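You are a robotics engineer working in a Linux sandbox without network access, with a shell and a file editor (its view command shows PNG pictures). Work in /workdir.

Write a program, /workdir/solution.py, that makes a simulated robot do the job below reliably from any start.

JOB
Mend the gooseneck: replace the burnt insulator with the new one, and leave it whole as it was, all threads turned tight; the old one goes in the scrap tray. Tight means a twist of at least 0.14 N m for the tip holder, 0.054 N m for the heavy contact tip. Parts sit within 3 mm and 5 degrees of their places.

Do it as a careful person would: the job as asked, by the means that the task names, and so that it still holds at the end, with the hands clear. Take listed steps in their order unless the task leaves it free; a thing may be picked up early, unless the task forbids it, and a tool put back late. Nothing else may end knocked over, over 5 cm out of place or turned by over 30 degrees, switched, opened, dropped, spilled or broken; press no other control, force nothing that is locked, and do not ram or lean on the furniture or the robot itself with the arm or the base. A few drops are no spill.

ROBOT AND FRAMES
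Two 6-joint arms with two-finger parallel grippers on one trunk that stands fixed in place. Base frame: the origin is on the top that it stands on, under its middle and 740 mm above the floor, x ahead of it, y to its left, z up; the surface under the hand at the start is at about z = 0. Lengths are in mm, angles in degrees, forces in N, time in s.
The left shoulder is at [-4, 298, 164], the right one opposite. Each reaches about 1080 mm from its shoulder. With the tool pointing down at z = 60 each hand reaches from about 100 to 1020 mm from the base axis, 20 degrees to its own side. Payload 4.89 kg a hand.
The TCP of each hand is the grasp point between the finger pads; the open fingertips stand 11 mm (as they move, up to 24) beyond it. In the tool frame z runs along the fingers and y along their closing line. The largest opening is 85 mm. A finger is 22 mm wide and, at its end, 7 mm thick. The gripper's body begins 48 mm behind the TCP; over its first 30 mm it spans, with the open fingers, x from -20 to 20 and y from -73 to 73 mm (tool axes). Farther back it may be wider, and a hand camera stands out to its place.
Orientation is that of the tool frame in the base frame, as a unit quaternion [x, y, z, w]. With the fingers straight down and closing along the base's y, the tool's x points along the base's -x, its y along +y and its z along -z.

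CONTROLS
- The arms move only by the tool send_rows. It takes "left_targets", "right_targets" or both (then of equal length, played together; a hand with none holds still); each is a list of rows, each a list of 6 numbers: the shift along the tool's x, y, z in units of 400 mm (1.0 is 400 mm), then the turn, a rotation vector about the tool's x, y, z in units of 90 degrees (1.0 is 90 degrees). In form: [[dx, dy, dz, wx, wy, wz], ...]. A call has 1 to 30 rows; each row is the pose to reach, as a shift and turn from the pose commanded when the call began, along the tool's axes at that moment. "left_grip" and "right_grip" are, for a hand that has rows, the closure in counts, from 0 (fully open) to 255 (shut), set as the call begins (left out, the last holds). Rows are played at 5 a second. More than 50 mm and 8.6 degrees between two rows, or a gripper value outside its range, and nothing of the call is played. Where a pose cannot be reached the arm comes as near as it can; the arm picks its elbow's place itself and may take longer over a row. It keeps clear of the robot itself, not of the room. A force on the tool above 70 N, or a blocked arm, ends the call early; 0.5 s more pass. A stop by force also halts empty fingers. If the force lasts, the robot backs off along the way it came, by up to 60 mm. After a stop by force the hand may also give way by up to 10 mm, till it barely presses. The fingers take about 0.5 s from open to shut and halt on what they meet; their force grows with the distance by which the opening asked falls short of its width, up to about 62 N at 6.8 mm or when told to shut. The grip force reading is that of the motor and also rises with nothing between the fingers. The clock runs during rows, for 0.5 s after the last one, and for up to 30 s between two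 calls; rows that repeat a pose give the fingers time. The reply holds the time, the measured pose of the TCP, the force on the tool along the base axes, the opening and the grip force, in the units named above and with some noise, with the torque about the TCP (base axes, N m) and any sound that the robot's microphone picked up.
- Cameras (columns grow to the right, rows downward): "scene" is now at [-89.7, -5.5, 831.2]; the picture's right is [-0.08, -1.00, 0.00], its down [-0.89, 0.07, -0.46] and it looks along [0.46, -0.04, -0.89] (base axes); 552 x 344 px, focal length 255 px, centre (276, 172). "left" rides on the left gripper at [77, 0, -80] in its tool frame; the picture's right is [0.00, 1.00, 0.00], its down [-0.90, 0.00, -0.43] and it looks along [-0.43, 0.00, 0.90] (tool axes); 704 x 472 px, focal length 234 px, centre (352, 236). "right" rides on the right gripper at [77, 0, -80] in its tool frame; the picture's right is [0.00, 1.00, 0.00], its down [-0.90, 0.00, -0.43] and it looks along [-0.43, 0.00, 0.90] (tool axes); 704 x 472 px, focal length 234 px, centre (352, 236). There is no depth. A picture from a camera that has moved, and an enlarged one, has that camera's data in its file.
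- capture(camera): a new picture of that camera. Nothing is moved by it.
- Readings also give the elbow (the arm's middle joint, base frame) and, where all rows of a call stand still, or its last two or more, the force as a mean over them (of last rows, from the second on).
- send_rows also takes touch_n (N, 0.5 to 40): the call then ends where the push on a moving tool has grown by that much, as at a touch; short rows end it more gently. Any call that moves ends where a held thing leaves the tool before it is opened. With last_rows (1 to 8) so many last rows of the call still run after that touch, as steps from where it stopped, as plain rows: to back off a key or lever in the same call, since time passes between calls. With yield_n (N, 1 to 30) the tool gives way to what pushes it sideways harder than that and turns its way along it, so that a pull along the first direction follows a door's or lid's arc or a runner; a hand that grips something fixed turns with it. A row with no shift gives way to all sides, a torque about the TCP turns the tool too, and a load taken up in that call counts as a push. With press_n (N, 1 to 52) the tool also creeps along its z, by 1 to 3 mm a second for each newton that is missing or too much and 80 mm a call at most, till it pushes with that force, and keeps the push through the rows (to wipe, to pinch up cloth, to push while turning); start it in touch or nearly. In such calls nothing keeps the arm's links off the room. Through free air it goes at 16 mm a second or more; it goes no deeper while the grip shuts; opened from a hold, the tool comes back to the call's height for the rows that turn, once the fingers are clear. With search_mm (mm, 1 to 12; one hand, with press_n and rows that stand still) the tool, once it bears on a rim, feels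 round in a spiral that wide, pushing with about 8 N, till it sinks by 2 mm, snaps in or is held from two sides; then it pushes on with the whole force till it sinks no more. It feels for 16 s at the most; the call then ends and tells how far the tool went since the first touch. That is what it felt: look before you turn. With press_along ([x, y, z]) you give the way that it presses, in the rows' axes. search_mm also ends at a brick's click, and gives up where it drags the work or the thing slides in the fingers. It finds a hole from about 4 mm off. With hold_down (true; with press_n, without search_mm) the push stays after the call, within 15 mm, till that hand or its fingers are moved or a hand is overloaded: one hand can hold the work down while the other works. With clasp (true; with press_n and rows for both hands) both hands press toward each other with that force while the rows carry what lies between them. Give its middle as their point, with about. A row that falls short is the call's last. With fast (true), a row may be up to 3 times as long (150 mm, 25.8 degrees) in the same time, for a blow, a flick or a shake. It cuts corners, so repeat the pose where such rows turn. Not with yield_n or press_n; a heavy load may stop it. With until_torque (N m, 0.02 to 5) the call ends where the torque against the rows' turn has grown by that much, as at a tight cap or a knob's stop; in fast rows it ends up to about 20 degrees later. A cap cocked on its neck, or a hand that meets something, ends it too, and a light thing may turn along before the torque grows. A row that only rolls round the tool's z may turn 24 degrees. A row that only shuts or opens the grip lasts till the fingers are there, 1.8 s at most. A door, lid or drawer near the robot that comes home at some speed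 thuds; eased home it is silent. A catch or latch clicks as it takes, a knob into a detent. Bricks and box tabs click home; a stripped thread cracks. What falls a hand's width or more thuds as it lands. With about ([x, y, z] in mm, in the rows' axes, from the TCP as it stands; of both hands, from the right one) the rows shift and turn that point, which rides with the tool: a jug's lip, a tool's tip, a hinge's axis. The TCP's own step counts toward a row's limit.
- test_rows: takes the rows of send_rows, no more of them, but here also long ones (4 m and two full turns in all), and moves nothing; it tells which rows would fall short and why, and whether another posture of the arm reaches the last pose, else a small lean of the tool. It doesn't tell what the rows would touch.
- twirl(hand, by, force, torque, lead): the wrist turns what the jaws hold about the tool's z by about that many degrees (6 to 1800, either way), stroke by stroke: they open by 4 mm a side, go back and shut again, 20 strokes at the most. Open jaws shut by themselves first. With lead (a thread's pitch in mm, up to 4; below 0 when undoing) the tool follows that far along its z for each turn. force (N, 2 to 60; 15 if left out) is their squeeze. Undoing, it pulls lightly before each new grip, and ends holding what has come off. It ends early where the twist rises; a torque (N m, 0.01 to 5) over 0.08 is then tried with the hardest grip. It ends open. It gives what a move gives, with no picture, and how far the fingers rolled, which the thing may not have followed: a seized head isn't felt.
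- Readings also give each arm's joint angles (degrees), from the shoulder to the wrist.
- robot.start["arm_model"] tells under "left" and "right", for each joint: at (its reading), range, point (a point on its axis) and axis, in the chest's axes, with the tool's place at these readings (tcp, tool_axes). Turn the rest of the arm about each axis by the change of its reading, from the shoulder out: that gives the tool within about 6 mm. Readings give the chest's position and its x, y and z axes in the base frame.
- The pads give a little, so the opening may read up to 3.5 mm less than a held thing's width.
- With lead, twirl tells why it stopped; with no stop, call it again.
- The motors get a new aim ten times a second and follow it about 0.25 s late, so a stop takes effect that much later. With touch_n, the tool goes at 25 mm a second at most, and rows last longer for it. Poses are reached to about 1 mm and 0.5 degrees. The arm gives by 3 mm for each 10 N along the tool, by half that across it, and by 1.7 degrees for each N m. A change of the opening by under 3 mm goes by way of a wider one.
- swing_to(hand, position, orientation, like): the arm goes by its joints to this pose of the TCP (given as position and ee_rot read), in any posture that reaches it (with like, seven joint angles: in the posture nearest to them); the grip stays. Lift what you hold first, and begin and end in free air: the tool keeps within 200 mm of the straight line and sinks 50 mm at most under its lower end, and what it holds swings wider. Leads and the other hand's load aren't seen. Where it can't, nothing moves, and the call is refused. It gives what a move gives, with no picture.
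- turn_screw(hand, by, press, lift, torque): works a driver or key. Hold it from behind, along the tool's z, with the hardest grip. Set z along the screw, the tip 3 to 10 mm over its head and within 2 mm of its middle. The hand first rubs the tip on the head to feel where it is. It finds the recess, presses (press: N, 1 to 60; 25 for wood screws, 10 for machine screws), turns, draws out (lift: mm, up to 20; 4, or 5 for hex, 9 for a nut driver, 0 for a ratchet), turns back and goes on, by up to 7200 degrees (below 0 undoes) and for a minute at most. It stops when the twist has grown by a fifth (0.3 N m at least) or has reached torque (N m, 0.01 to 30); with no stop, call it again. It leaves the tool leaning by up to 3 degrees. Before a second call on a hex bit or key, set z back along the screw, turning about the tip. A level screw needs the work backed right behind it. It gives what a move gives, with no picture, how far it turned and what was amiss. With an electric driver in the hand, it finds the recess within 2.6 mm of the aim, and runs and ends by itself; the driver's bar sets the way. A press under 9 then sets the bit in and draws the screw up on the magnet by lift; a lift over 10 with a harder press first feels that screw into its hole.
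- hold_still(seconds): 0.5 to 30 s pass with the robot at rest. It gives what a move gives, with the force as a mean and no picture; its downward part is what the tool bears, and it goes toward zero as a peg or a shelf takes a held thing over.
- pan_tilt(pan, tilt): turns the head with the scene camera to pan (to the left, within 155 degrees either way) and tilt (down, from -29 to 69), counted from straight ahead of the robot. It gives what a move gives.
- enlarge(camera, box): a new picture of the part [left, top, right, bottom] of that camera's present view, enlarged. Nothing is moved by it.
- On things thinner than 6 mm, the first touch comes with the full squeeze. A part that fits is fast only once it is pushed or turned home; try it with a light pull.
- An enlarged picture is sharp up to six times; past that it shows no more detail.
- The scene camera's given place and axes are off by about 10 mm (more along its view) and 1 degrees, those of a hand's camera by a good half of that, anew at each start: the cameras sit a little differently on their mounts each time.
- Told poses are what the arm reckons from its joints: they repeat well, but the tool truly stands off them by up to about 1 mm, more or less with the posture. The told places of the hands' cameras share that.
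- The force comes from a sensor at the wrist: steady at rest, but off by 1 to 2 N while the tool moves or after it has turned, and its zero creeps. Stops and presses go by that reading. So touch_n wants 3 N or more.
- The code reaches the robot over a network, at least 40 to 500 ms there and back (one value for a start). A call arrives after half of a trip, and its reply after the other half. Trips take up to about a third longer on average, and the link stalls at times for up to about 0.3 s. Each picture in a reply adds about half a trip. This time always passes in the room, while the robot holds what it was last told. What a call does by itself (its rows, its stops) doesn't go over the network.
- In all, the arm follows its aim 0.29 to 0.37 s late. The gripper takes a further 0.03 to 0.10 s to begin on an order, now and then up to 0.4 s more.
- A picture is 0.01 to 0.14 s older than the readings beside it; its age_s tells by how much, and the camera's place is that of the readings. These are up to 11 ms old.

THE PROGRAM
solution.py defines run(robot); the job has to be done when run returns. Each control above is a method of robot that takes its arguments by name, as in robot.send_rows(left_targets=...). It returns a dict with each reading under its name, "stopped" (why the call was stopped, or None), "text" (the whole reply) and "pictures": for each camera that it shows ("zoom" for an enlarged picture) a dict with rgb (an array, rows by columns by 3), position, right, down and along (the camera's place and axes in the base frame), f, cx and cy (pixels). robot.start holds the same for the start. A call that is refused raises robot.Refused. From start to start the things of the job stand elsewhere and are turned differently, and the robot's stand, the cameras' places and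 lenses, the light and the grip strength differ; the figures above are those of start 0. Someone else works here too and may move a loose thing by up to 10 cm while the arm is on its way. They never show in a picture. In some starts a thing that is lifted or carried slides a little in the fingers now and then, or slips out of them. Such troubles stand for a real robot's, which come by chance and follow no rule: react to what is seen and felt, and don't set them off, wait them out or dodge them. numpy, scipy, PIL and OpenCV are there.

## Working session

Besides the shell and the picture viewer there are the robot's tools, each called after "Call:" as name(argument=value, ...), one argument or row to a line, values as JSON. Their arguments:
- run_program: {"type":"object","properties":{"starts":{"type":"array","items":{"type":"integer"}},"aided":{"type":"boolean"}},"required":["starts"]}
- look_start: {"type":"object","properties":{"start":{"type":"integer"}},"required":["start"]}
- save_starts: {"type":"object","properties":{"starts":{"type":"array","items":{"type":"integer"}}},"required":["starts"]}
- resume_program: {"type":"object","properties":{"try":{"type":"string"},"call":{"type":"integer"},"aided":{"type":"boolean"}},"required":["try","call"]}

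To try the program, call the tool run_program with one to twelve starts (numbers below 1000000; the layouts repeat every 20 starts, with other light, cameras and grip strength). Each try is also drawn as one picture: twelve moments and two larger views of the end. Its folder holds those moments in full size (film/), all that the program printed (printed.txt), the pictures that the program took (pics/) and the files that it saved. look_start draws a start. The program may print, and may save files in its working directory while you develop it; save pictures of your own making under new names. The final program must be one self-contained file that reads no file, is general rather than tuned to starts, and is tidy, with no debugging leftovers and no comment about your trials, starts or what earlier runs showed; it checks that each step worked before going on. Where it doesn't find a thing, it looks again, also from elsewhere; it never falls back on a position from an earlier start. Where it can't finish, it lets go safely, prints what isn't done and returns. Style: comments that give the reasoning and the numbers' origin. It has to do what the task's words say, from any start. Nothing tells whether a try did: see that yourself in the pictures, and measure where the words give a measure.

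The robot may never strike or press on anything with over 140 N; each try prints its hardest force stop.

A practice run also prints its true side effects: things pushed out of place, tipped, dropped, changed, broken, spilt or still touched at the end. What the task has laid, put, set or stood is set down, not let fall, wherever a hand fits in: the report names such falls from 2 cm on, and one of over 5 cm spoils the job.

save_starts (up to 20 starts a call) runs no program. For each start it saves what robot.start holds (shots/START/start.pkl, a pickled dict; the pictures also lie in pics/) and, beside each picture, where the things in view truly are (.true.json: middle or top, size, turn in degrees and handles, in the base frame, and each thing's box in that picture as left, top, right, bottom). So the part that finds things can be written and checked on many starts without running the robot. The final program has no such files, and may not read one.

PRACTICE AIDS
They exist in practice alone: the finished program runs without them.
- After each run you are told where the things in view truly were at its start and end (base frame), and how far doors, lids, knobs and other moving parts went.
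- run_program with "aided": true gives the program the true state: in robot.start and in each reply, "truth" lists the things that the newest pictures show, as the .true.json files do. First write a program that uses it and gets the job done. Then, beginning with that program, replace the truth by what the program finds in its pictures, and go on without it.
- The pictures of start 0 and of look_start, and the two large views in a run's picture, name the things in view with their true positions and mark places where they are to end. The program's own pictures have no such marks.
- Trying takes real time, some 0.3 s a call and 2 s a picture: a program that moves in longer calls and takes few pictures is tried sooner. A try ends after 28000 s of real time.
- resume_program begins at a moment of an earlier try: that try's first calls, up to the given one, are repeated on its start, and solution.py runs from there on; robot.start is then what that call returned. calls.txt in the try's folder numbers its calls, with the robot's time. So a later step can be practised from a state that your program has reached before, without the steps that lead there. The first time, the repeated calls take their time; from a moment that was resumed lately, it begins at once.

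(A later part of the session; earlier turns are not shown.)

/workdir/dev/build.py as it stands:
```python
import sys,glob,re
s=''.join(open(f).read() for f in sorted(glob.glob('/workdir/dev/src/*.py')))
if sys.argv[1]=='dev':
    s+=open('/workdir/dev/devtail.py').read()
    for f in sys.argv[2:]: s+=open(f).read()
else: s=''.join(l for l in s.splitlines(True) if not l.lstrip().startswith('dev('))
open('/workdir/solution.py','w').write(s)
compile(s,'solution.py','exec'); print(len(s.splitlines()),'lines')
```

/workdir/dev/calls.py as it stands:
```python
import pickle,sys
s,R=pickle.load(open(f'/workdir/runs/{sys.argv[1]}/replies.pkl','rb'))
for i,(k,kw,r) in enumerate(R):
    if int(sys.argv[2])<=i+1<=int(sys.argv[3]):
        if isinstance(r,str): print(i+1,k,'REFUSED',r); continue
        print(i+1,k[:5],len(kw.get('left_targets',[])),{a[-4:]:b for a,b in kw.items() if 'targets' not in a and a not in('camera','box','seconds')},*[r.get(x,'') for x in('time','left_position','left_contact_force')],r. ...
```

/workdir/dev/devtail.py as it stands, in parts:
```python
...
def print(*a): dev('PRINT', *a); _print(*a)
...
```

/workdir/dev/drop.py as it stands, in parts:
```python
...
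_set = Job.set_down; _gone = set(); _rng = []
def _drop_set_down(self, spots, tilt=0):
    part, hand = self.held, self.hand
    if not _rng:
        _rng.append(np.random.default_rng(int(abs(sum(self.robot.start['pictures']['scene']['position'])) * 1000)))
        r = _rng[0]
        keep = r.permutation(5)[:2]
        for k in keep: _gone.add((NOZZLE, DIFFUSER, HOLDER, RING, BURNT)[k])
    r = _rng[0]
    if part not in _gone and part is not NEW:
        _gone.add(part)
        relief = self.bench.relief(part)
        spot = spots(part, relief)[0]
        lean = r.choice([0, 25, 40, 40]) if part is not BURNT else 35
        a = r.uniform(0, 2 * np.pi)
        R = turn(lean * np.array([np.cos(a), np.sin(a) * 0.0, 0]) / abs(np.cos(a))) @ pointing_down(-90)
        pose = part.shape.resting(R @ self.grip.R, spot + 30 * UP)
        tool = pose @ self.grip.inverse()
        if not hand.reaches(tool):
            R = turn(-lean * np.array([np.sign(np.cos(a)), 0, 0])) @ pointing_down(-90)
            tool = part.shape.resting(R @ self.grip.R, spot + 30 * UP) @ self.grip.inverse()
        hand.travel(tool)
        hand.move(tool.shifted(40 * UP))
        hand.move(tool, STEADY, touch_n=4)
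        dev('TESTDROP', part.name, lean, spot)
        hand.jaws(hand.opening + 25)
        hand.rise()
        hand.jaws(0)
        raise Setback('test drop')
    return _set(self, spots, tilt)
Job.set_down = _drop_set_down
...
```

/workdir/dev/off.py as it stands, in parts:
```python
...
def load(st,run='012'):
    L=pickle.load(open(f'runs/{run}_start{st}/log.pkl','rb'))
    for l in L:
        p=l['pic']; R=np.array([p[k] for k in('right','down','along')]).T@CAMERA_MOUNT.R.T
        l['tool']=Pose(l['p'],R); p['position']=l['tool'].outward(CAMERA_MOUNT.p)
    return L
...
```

```bash
cd /workdir; sed -i 's/return _set(self, spots, tilt)/return _set(self, spots)/; s/def _drop_set_down(self, spots, tilt=0)/def _drop_set_down(self, spots)/; s/spot = spots(part, relief)\[0\]/spot = self.bench.free_spots(part, relief)[0]/' dev/drop.py; python dev/build.py dev dev/drop.py; python -m pyflakes solution.py 2>&1 | head; grep -h "\] cal" runs/019*/log.txt | cut -c1-200
```

```text
1660 lines
python3.13: No module named pyflakes
[20 23s] cal [ -1.76   5.56 -12.44  -1.19  -0.21   0.07  10.11  -1.66   0.  ] [299.76 -50.06   0.  ] [0.87 0.85 0.83 0.83 0.85 0.87 0.85 0.78]
[20 18s] cal [ -1.17   3.56 -10.31  -0.14   0.28   0.35  -0.13   1.25  -0.11] [250.41 -99.75   0.  ] [0.87 0.86 0.92 0.65 0.82 0.81 0.8  0.83]
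[20 22s] cal [-5.9   3.85 12.17  0.53  0.01  0.33  3.97 -3.8  -0.72] [ 250.37 -150.66    0.  ] [0.83 0.71 0.9  0.7  0.7  0.84 0.78 0.76]
[20 20s] cal [-4.53 -2.91 -0.52 -0.44 -0.07  0.73 -0.3  -3.69 -0.7 ] [ 300.25 -150.2     0.  ] [0.87 0.88 0.89 0.82 0.82 0.85 0.82 0.83]
[20 19s] cal [ 5.82  5.28 -5.5  -0.26 -0.44 -0.22  4.59  2.18  0.1 ] [249.94 -99.67   0.  ] [0.79 0.72 0.84 0.57 0.74 0.76 0.69 0.69]
[20 20s] cal [ 2.07  0.08  6.05 -0.34 -0.33 -0.27  4.27 -1.73 -0.01] [250.53 -99.36   0.  ] [0.89 0.84 0.78 0.63 0.86 0.88 0.81 0.76]
```

Call:
run_program(
  starts=[41,42,56,58,44,49],
  aided=true,
)

```text
start 41: the program ran to its end; ended at 1096 s after 697 calls; force stops 0; side effects: none; picture: runs/020_start41/film.png
truly, at the start (base frame, mm): new insulator middle [234.0, -246.0, 29.0], turned 125.0 degrees; nozzle seat ring middle [300.0, -50.0, 101.0], turned -90.0 degrees; heavy contact tip middle [300.0, -50.0, 159.0], turned -90.0 degrees; long nozzle middle [300.0, -50.0, 142.0], turned -90.0 degrees; burnt insulator middle [300.0, -50.0, 101.0], turned -90.0 degrees; neck scrap top [300.0, 90.0, 4.0], turned -90.0 degrees; leaflet middle [584.0, -34.0, 133.0], turned -82.0 degrees; scrap tray middle [300.0, 90.0, 13.0], turned -90.0 degrees
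truly, at the end (base frame, mm): new insulator middle [300.0, -50.0, 101.0], turned 141.0 degrees; nozzle seat ring middle [301.0, -50.0, 101.0], turned 158.0 degrees; heavy contact tip middle [300.0, -50.0, 159.0], turned 27.0 degrees; long nozzle middle [301.0, -50.0, 142.0], turned -88.0 degrees; burnt insulator middle [299.0, 89.0, 20.0], turned 162.0 degrees; neck scrap top [300.0, 90.0, 4.0], turned -90.0 degrees; scrap tray middle [300.0, 90.0, 13.0], turned -90.0 degrees; parts board middle [286.0, -207.0, 7.0], turned -89.0 degrees; leaflet middle [584.0, -34.0, 133.0], turned -82.0 degrees
Setback: test drop
Setback: test drop
Setback: test drop
Setback: the fingers met something on the way to the new insulator
The gooseneck is mended and the burnt insulator is in the scrap tray.

start 42: the program ran to its end; ended at 806 s after 585 calls; force stops 1, the hardest at 70 N; side effects: none; picture: runs/020_start42/film.png
truly, at the start (base frame, mm): new insulator middle [262.0, -64.0, 26.0], turned -1.0 degrees; nozzle seat ring middle [250.0, -100.0, 101.0], turned -90.0 degrees; heavy contact tip middle [250.0, -100.0, 159.0], turned -90.0 degrees; long nozzle middle [250.0, -100.0, 142.0], turned -90.0 degrees; burnt insulator middle [250.0, -100.0, 101.0], turned -90.0 degrees; neck scrap top [250.0, 40.0, 4.0], turned -90.0 degrees; leaflet middle [493.0, -141.0, 133.0], turned -92.0 degrees; knurled nut middle [450.0, 195.0, 8.0], turned -90.0 degrees; rubber spacer middle [395.0, 195.0, 6.0], turned -90.0 degrees; knurled nut middle [450.0, 250.0, 8.0], turned -90.0 degrees; rubber spacer middle [395.0, 250.0, 6.0], turned -90.0 degrees; knurled nut middle [450.0, 305.0, 8.0], turned -90.0 degrees; scrap tray middle [250.0,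 40.0, 13.0], turned -90.0 degrees; rubber spacer middle [395.0, 305.0, 6.0], turned -90.0 degrees
truly, at the end (base frame, mm): new insulator middle [250.0, -100.0, 101.0], turned 87.0 degrees; nozzle seat ring middle [250.0, -100.0, 101.0], turned -118.0 degrees; heavy contact tip middle [250.0, -100.0, 159.0], turned 20.0 degrees; long nozzle middle [250.0, -100.0, 142.0], turned 152.0 degrees; burnt insulator middle [251.0, 40.0, 20.0], turned -78.0 degrees; neck scrap top [250.0, 40.0, 4.0], turned -90.0 degrees; leaflet middle [493.0, -141.0, 133.0], turned -92.0 degrees; scrap tray middle [250.0, 40.0, 13.0], turned -90.0 degrees; parts board middle [275.0, -251.0, 7.0], turned -90.0 degrees
Setback: test drop
Setback: left hand out of reach, approached as far as the arm can
Setback: left hand out of reach, approached as far as the arm can
Setback: left hand out of reach, approached as far as the arm can
Setback: left hand out of reach, approached as far as the arm can
Setback: left hand out of reach, approached as far as the arm can
Setback: left hand out of reach, approached as far as the arm can
Setback: stopped in row 3 (left hand): the force on the tool passed its limit at 70 N (the readings are from after the stop); the commanded pose is now the measured one
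Setback: test drop
The gooseneck is mended and the burnt insulator is in the scrap tray.

start 56: the program ran to its end; ended at 919 s after 751 calls; force stops 0; side effects: none; picture: runs/020_start56/film.png
truly, at the start (base frame, mm): new insulator middle [178.0, -62.0, 16.0], turned -34.0 degrees; long nozzle middle [250.0, -100.0, 142.0], turned -90.0 degrees; neck scrap top [250.0, 40.0, 4.0], turned -90.0 degrees; leaflet middle [535.0, -86.0, 133.0], turned -84.0 degrees; knurled nut middle [450.0, 195.0, 8.0], turned -90.0 degrees; rubber spacer middle [395.0, 195.0, 6.0], turned -90.0 degrees; knurled nut middle [450.0, 250.0, 8.0], turned -90.0 degrees; rubber spacer middle [395.0, 250.0, 6.0], turned -90.0 degrees; knurled nut middle [450.0, 305.0, 8.0], turned -90.0 degrees
truly, at the end (base frame, mm): new insulator middle [250.0, -100.0, 101.0], turned -34.0 degrees; nozzle seat ring middle [250.0, -100.0, 101.0], turned -170.0 degrees; heavy contact tip middle [250.0, -100.0, 159.0], turned 17.0 degrees; long nozzle middle [250.0, -100.0, 142.0], turned -3.0 degrees; burnt insulator middle [250.0, 40.0, 20.0], turned -1.0 degrees; neck scrap top [250.0, 40.0, 4.0], turned -90.0 degrees; scrap tray middle [250.0, 40.0, 13.0], turned -90.0 degrees; parts board middle [276.0, -252.0, 7.0], turned -91.0 degrees; leaflet middle [535.0, -86.0, 133.0], turned -84.0 degrees
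Setback: test drop
Setback: test drop
Setback: test drop
Setback: left hand out of reach, approached as far as the arm can
The gooseneck is mended and the burnt insulator is in the scrap tray.

start 58: the program ran to its end; ended at 687 s after 499 calls; force stops 0; side effects: none; picture: runs/020_start58/film.png
truly, at the start (base frame, mm): new insulator middle [176.0, -144.0, 16.0], turned 68.0 degrees; nozzle seat ring middle [250.0, -100.0, 101.0], turned -90.0 degrees; long nozzle middle [250.0, -100.0, 142.0], turned -90.0 degrees; burnt insulator middle [250.0, -100.0, 101.0], turned -90.0 degrees; neck scrap top [250.0, 40.0, 4.0], turned -90.0 degrees; leaflet middle [541.0, -74.0, 133.0], turned -81.0 degrees
truly, at the end (base frame, mm): new insulator middle [250.0, -100.0, 101.0], turned 81.0 degrees; nozzle seat ring middle [249.0, -100.0, 101.0], turned -98.0 degrees; heavy contact tip middle [250.0, -100.0, 159.0], turned 19.0 degrees; long nozzle middle [250.0, -100.0, 142.0], turned -167.0 degrees; burnt insulator middle [250.0, 40.0, 20.0], turned -79.0 degrees; neck scrap top [250.0, 40.0, 4.0], turned -90.0 degrees; scrap tray middle [250.0, 40.0, 13.0], turned -90.0 degrees; parts board middle [275.0, -250.0, 7.0], turned -90.0 degrees; leaflet middle [541.0, -74.0, 133.0], turned -81.0 degrees
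Setback: test drop
Setback: test drop
Setback: test drop
The gooseneck is mended and the burnt insulator is in the scrap tray.

start 44: the program ran to its end; ended at 849 s after 555 calls; force stops 0; side effects: none; picture: runs/020_start44/film.png
truly, at the start (base frame, mm): new insulator middle [147.0, -195.0, 16.0], turned -27.0 degrees; nozzle seat ring middle [250.0, -150.0, 101.0], turned -90.0 degrees; long nozzle middle [250.0, -150.0, 142.0], turned -90.0 degrees; burnt insulator middle [250.0, -150.0, 101.0], turned -90.0 degrees; neck scrap top [250.0, -10.0, 4.0], turned -90.0 degrees; leaflet middle [502.0, -114.0, 133.0], turned -90.0 degrees
truly, at the end (base frame, mm): new insulator middle [250.0, -150.0, 101.0], turned -12.0 degrees; nozzle seat ring middle [250.0, -150.0, 101.0], turned -99.0 degrees; gas diffuser middle [140.0, -381.0, 10.0], turned -101.0 degrees; tip holder middle [250.0, -150.0, 134.0], turned 17.0 degrees; heavy contact tip middle [250.0, -150.0, 159.0], turned 17.0 degrees; long nozzle middle [300.0, -229.0, 23.0], turned -120.0 degrees; burnt insulator middle [250.0, -12.0, 20.0], turned -79.0 degrees; neck scrap top [250.0, -10.0, 4.0], turned -90.0 degrees; scrap tray middle [250.0, -10.0, 13.0], turned -90.0 degrees; leaflet middle [502.0, -114.0, 133.0], turned -90.0 degrees; parts board middle [275.0, -300.0, 7.0], turned -90.0 degrees; rubber spacer middle [395.0, 145.0, 6.0], turned -90.0 degrees
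Setback: test drop
Setback: test drop
Setback: test drop
Setback: left hand out of reach, approached as far as the arm can
Stopped: the gas diffuser was not found. Not done: put on the gas diffuser; put on the nozzle; look the work over

start 49: the program ran to its end; ended at 872 s after 596 calls; force stops 0; side effects: none; picture: runs/020_start49/film.png
truly, at the start (base frame, mm): new insulator middle [373.0, -135.0, 16.0], turned -157.0 degrees; nozzle seat ring middle [300.0, -150.0, 101.0], turned -90.0 degrees; heavy contact tip middle [300.0, -150.0, 159.0], turned -90.0 degrees; long nozzle middle [300.0, -150.0, 142.0], turned -90.0 degrees; burnt insulator middle [300.0, -150.0, 101.0], turned -90.0 degrees; neck scrap top [300.0, -10.0, 4.0], turned -90.0 degrees; knurled nut middle [500.0, 145.0, 8.0], turned -90.0 degrees; leaflet middle [613.0, -173.0, 133.0], turned -94.0 degrees; rubber spacer middle [445.0, 145.0, 6.0], turned -90.0 degrees
truly, at the end (base frame, mm): new insulator middle [300.0, -150.0, 101.0], turned -136.0 degrees; nozzle seat ring middle [299.0, -150.0, 101.0], turned 125.0 degrees; heavy contact tip middle [300.0, -150.0, 159.0], turned -40.0 degrees; long nozzle middle [300.0, -151.0, 142.0], turned 13.0 degrees; burnt insulator middle [301.0, -11.0, 20.0], turned -90.0 degrees; neck scrap top [300.0, -10.0, 4.0], turned -90.0 degrees; scrap tray middle [300.0, -10.0, 13.0], turned -90.0 degrees; parts board middle [325.0, -300.0, 7.0], turned -90.0 degrees; leaflet middle [613.0, -173.0, 133.0], turned -94.0 degrees
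Setback: test drop
Setback: test drop
Setback: test drop
The gooseneck is mended and the burnt insulator is in the scrap tray.
```

```bash
cd /workdir; grep -n -B4 -A6 "fingers met" runs/020_start41/log.txt | cut -c1-170; echo; sed -n 10,48p runs/020_start42/log.txt | grep -v flat| cut -c1-150; echo;  grep -B4 -A2 "out of reach" runs/020_start56/log.txt | cut -c1-150; echo; awk '/STEP put on the gas/,0' runs/020_start44/log.txt | grep -v flat| head -16| cut -c1-150
```

```text
69-[309 482s] confirm burnt insulator 0.79 [ 0.02  0.08 -0.  ]   T[299.0, 89.0, 20.0] 0
70-[310 482s] flat red 0.79 [299.93  89.54   0.  ]
71-[310 482s] STEP put on the new insulator
72-[315 489s] confirm new insulator 0.86 [ 0.12 -0.08  0.  ]   T[234.0, -246.0, 29.0] 0
73:[317 494s] PRINT Setback: the fingers met something on the way to the new insulator
74-[328 512s] on_neck new insulator 0.12 [-0.04  0.06 -1.12] 0.84   T[246.0, -216.0, 29.0] 0
75-[332 518s] flat red 0.74 [299.51  90.13   0.  ]
76-[333 518s] flat dark 0.91 [ 286.57 -205.91    0.  ]
77-[338 522s] lead new insulator 0.92 [ 245.91 -217.06   28.8 ] 0.40   T[246.0, -216.0, 29.0] 0
78-[348 539s] examine new insulator 0.84 [ 245.51 -216.36   28.8 ] 0.00   T[246.0, -216.0, 29.0] 0
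79-[354 552s] confirm new insulator 0.84 [ 0.18 -0.    0.  ]   T[246.0, -216.0, 29.0] 0

[52 63s] closed nozzle 27.50 [-0.75  0.19  0.4 ] 45.82 [ 0.  0. -1.] 0.00 44.00 [-0.   0.  44.4]
[53 64s] heard pop [250.0, -99.7, 164.9]
[59 75s] TESTDROP nozzle 40 [ 330.41 -219.81   13.  ]
[62 79s] PRINT Setback: test drop
[66 83s] PRINT Setback: left hand out of reach, approached as far as the arm can
[70 87s] PRINT Setback: left hand out of reach, approached as far as the arm can
[74 91s] PRINT Setback: left hand out of reach, approached as far as the arm can
[78 94s] PRINT Setback: left hand out of reach, approached as far as the arm can
[82 98s] PRINT Setback: left hand out of reach, approached as far as the arm can
[86 102s] PRINT Setback: left hand out of reach, approached as far as the arm can
[91 107s] drift [ 0.49 -0.8   2.15] [-0.77 -0.11 -0.01]
[94 111s] drift [-1.84  1.44 -1.9 ] [ 0.35  0.09 -0.08]
[97 117s] on_neck nozzle 0.09 [-0.56  0.81 -4.46] 1.58   T[358.0, -255.0, 27.0] 90
[107 124s] lead nozzle 0.81 [ 358.59 -255.16   27.  ] 89.63   T[358.0, -255.0, 27.0] 90
[117 139s] examine nozzle 0.87 [ 358.54 -254.79   26.55] 89.90   T[358.0, -255.0, 27.0] 90
[117 139s] STEP take off the gas diffuser
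[122 149s] confirm gas diffuser 0.80 [-0.08 -0.13  0.  ]   T[250.0, -100.0, 140.0] 0
[127 154s] confirm gas diffuser 0.77 [0.06 0.05 0.  ]   T[250.0, -100.0, 140.0] 0
[129 157s] closed gas diffuser 19.70 [0.11 0.19 0.26] 45.83 [ 0.  0. -1.] 0.00 36.00 [-0.    0.   26.84]
[135 167s] PRINT Setback: stopped in row 3 (left hand): the force on the tool passed its limit at 70 N (the readings are from after the stop); the com
[140 172s] drift [-1.3  -0.81  0.29] [ 0.03 -0.18  0.08]
[143 175s] empty [340.41 -59.81   0.  ] 0
[146 179s] in_hand gas diffuser 0.77 0.77 [-0.07 -0.04 -0.05  0.15] [-0.14 -0.04 -0.07  0.47]   T[340.0, -59.0, 39.0] 0
[148 183s] set gas diffuser [0.75 0.98 0.44] 179.85
[151 187s] STEP take off the tip holder
[155 192s] confirm tip holder 0.90 [-0.09  0.17  0.  ]   T[250.0, -100.0, 134.0] 0
[160 199s] confirm tip holder 0.88 [-0.07 -0.28  0.  ]   T[250.0, -100.0, 134.0] 0
[162 201s] closed tip holder 17.70 [-0.34  0.21  1.08] -124.12 [ 0.  0. -1.] 0.00 33.60 [-0.    0.   26.92]
[163 202s] pull 0.00 [-0.27  0.49 -1.75]
[166 207s] pull 0.00 [ 0.23  0.79 -1.88]
[172 217s] pull -0.10 [ 0.23  0.29 -2.92]
[178 226s] pull 0.00 [ 0.13  0.39 -2.25]
[184 237s] pull 0.00 [ 0.03  0.29 -2.48]
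[190 246s] pull 2.80 [ 0.13  0.69 -0.42]
[197 255s] empty [ 240.41 -219.81   13.  ] 0
[200 258s] in_hand tip holder 0.68 0.85 [-0.48 -0.08 -0.28  0.18] [-0.07 -0.09 -1.76  0.03]   T[241.0, -219.0, 91.0] 0
[202 263s] set tip holder [-0.25  0.92  0.66] 179.97

[665 810s] closed nozzle 27.10 [ 0.04 -0.1   0.13] -24.61 [ 0.82  0.   -0.57] 35.26 36.00 [-26.38   0.    35.04]
[671 816s] drift [ 1.17  0.81 -0.59] [-0.36  0.06 -0.25]
[674 820s] empty [ 330.02 -259.84   13.  ] 0
[678 825s] in_hand nozzle 0.79 0.79 [ 0.    0.04  0.16 55.06] [-0.11  0.03  0.32 55.08]   T[330.0, -260.0, 106.0] 0
[680 830s] PRINT Setback: left hand out of reach, approached as far as the arm can
[700 840s] empty [340.03  30.15   0.  ] 1
[700 840s] drift [ 0.97  1.45 -0.4 ] [0.23 0.11 0.13]

[480 757s] STEP put on the gas diffuser
[496 770s] nudge gas diffuser [ 156.15 -264.77   38.83] [ 156.15 -309.77   38.83] 165.00
[498 775s] PRINT Setback: left hand out of reach, approached as far as the arm can
[509 793s] on_neck gas diffuser 0.08 [0.41 0.14 1.78] 0.44   T[159.0, -284.0, 10.0] 90
[519 802s] lead gas diffuser 0.82 [ 140.55 -382.16   10.1 ] 89.16   T[140.0, -381.0, 10.0] 90
[520 802s] lead gas diffuser 0.82 [ 140.55 -382.17   10.1 ] 89.16   T[140.0, -381.0, 10.0] 90
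[521 802s] lead gas diffuser 0.74 [ 140.13 -384.83   10.1 ] 88.86   T[140.0, -381.0, 10.0] 90
[526 811s] lead gas diffuser 0.75 [ 138.11 -382.77   10.1 ] 93.54   T[140.0, -381.0, 10.0] 90
[526 811s] lead gas diffuser 0.59 [ 139.56 -379.14   10.1 ] 92.58   T[140.0, -381.0, 10.0] 90
[526 811s] lead gas diffuser 0.46 [ 136.   -378.48   10.1 ] 92.63   T[140.0, -381.0, 10.0] 90
[532 821s] lead gas diffuser 0.42 [ 451.79 -244.48   10.1 ] 87.47   T[140.0, -381.0, 10.0] 90
[532 821s] lead gas diffuser 0.37 [ 450.36 -242.71   10.1 ] 88.74   T[140.0, -381.0, 10.0] 90
[532 821s] lead gas diffuser 0.18 [ 466.22 -234.51   10.1 ] 90.05   T[140.0, -381.0, 10.0] 90
[533 821s] drift [ 1.6  0.5 -0.1] [-0.1  -0.13  0.12]
[537 828s] lead gas diffuser 0.82 [ 139.77 -383.7    10.1 ] 88.99   T[140.0, -381.0, 10.0] 90
[537 828s] lead gas diffuser 0.81 [ 139.72 -383.51   10.1 ] 88.76   T[140.0, -381.0, 10.0] 90
```

```bash
cd /workdir; python dev/calls.py 020_start41 315 318 "new insulator" | cut -c1-190; cat > dev/j.py <<'EOF'
import pickle,sys
s,R=pickle.load(open(f'/workdir/runs/{sys.argv[1]}/replies.pkl','rb'))
for a,b in zip(sys.argv[2::2],sys.argv[3::2]):
  for i in range(int(a)-1,int(b)):
    k,kw,r=R[i]
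    if k in('enlarge','hold_still'): continue
    if k=='test_rows': print(i+1,'test',r['text'][:150]); continue
    print(i+1,len(kw.get('left_targets',[])),r['left_position'],r['left_joint angles'],r['left_contact_force'],(r['stopped'] or '')[:60],[str(r[x])[:150] for x in r if 'out of reach' in x])
EOF
python dev/j.py 020_start42 55 70 86 94 130 140;  python dev/j.py 020_start56 676 681; python dev/j.py 020_start44 492 499
```

```text
315 enlar 0 {}         ([234.0, -246.0, 29.0], 0, 125.0) 
316 send_ 4 {} 491.5 [233.6, -246.1, 89.7] [-0.5, 0.3, -0.3] 0.0 36.7 0.0   
317 send_ 6 {'ch_n': 4} 493.8 [233.5, -246.8, 67.6] [-0.6, -0.6, 1.2] 0.0 37.1 0.2 row 6 (left hand): the force on the tool changed by as much as was asked; the c  
318 hold_ 0 {} 495.0 [233.5, -246.8, 67.7] [-0.7, -0.6, 0.7] 0.0 36.7 0.3   
55 1 [249.7, -99.4, 244.7] [55.9, 7.8, 0.0, 96.7, 104.4, 89.9, 45.9] [-0.1, 0.3, -0.7]  []
56 test every row is in reach
57 15 [329.3, -222.8, 244.4] [62.1, 65.7, 0.0, 1.6, 31.3, 107.3, -21.1] [2.3, -2.3, -3.0]  []
58 3 [330.7, -224.5, 126.6] [62.1, 57.9, 0.0, 34.7, 56.5, 107.3, -21.0] [2.2, -2.5, -2.9]  []
59 8 [331.6, -224.3, 86.5] [62.1, 58.8, 0.0, 38.9, 61.5, 107.3, -21.0] [0.2, -0.3, -2.0]  []
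60 1 [331.6, -224.3, 86.5] [62.1, 58.8, 0.0, 38.9, 61.5, 107.3, -21.0] [0.3, 0.1, -1.1]  []
61 4 [329.6, -222.6, 244.9] [62.1, 65.6, 0.0, 1.7, 31.4, 107.2, -21.0] [0.1, 0.0, -0.7]  []
62 1 [329.6, -222.2, 244.7] [62.1, 65.6, 0.0, 1.7, 31.3, 107.3, -21.0] [0.1, 0.1, -0.7]  []
64 1 [329.6, -222.2, 244.7] [62.1, 65.6, 0.0, 1.7, 31.3, 107.3, -21.0] [0.1, 0.0, -0.7]  []
65 1 [329.6, -222.3, 244.6] [62.1, 65.6, 0.0, 1.7, 31.3, 107.3, -21.0] [-0.1, 0.2, -0.6]  []
66 1 [329.3, -221.4, 248.4] [62.1, 65.6, 0.0, 1.2, 30.9, 107.3, -21.1] [0.3, 0.0, -0.8]  ['row 1 (row 1: joint 3 at its end (1 is at the shoulder); short by 33.0 mm and 0.0 degrees)']
68 1 [329.3, -221.4, 248.4] [62.1, 65.6, 0.0, 1.2, 30.9, 107.3, -21.1] [0.2, -0.1, -1.0]  []
69 1 [329.3, -221.4, 248.4] [62.1, 65.6, 0.0, 1.2, 30.9, 107.3, -21.1] [0.2, -0.1, -1.1]  []
70 1 [328.5, -220.2, 253.3] [62.1, 65.2, 0.0, 1.2, 30.7, 107.3, -21.1] [0.1, 0.0, -1.4]  ['row 1 (row 1: joint 3 at its end (1 is at the shoulder); short by 28.0 mm and 0.0 degrees)']
86 1 [327.0, -214.5, 273.5] [62.0, 62.9, 0.0, 2.5, 30.7, 107.2, -21.6] [0.0, -0.3, -1.1]  ['row 1 (row 1: joint 3 at its end (1 is at the shoulder); short by 9.0 mm and 0.0 degrees)']
88 1 [327.1, -214.6, 273.4] [62.0, 62.9, 0.0, 2.6, 30.8, 107.2, -21.6] [0.0, -0.3, -1.2]  []
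89 1 [327.1, -214.6, 273.4] [62.0, 62.9, 0.0, 2.6, 30.8, 107.2, -21.6] [-0.1, -0.2, -1.2]  []
90 1 [326.2, -212.8, 280.4] [62.1, 61.4, 0.0, 4.6, 31.7, 107.7, -21.7] [0.3, 0.2, -1.4]  []
92 9 [250.7, -102.2, 283.5] [55.9, 7.2, 0.0, 91.6, 98.5, 89.9, -59.9] [-1.0, -0.3, -0.5]  []
130 5 [250.4, -99.7, 173.2] [55.8, 11.1, 0.0, 104.0, 115.1, 90.0, 45.7] [0.1, -0.1, -0.9]  []
131 6 [250.3, -99.4, 227.3] [55.9, 8.4, 0.0, 98.7, 107.1, 90.0, 45.7] [-0.3, -0.4, -0.6]  []
132 1 [250.5, -99.5, 245.0] [55.9, 7.7, 0.0, 96.8, 104.5, 90.0, 45.7] [-0.1, 0.0, -0.5]  []
133 test every row is in reach
134 15 [240.3, -208.8, 245.0] [53.9, 9.9, 0.0, 112.2, 156.3, 68.0, -28.9] [-0.9, -2.0, -1.3]  []
135 3 [242.1, -207.2, 146.4] [53.9, 19.1, 0.0, 118.1, 171.0, 68.4, -28.9] [0.1, -1.6, -1.9] stopped in row 3 (left hand): the force on the tool passed i []
137 4 [242.1, -208.1, 166.6] [53.8, 17.1, 0.0, 117.1, 168.1, 68.3, -28.9] [-0.6, -2.0, -1.5]  []
138 2 [241.3, -208.4, 245.6] [53.9, 9.9, 0.0, 111.9, 155.8, 68.4, -28.8] [-0.5, -2.3, -1.1]  []
139 test every row is in reach
676 6 [320.2, -269.9, 112.0] [72.5, 58.1, 0.0, 44.0, 68.9, 136.4, -47.6] [0.6, 3.2, -1.6]  []
679 11 [320.1, -270.2, 59.9] [72.6, 60.7, 0.0, 46.8, 74.2, 136.4, -47.6] [0.7, -0.4, -0.6]  []
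680 11 [320.0, -270.3, 57.7] [72.6, 60.8, 0.0, 46.9, 74.5, 136.4, -47.6] [-0.2, 0.3, -1.0]  ['row 3 (row 3: the arm would meet the other arm; short by 3.0 mm and 0.0 degrees)']
492 test left hand would fall short: row 4, 5, 6, 7, 8 (row 4: the arm would meet the other arm; short by 37.0 mm and 0.0 degrees; no clear posture reaches the
493 test every row is in reach
494 19 [157.0, -265.0, 245.0] [74.7, 33.9, 0.0, 59.2, 83.2, 101.2, -14.4] [-4.3, 5.3, -2.8]  []
495 1 [157.0, -265.0, 245.0] [74.7, 33.9, 0.0, 59.2, 83.2, 101.2, -14.4] [-4.0, 5.8, -2.4]  []
496 5 [156.9, -265.1, 57.3] [74.7, 41.0, 0.0, 75.7, 106.8, 101.2, -14.3] [-4.8, 4.9, -1.4]  []
497 4 [157.0, -265.2, 38.8] [74.7, 42.1, 0.0, 76.7, 109.0, 101.2, -14.3] [0.8, 0.2, -0.2]  []
498 23 [156.8, -281.9, 38.7] [75.1, 44.2, 0.0, 72.9, 107.2, 101.1, -14.0] [0.1, -0.5, -0.2]  ['row 11 (row 11: the arm would meet the other arm; short by 5.0 mm and 0.0 degrees)']
```

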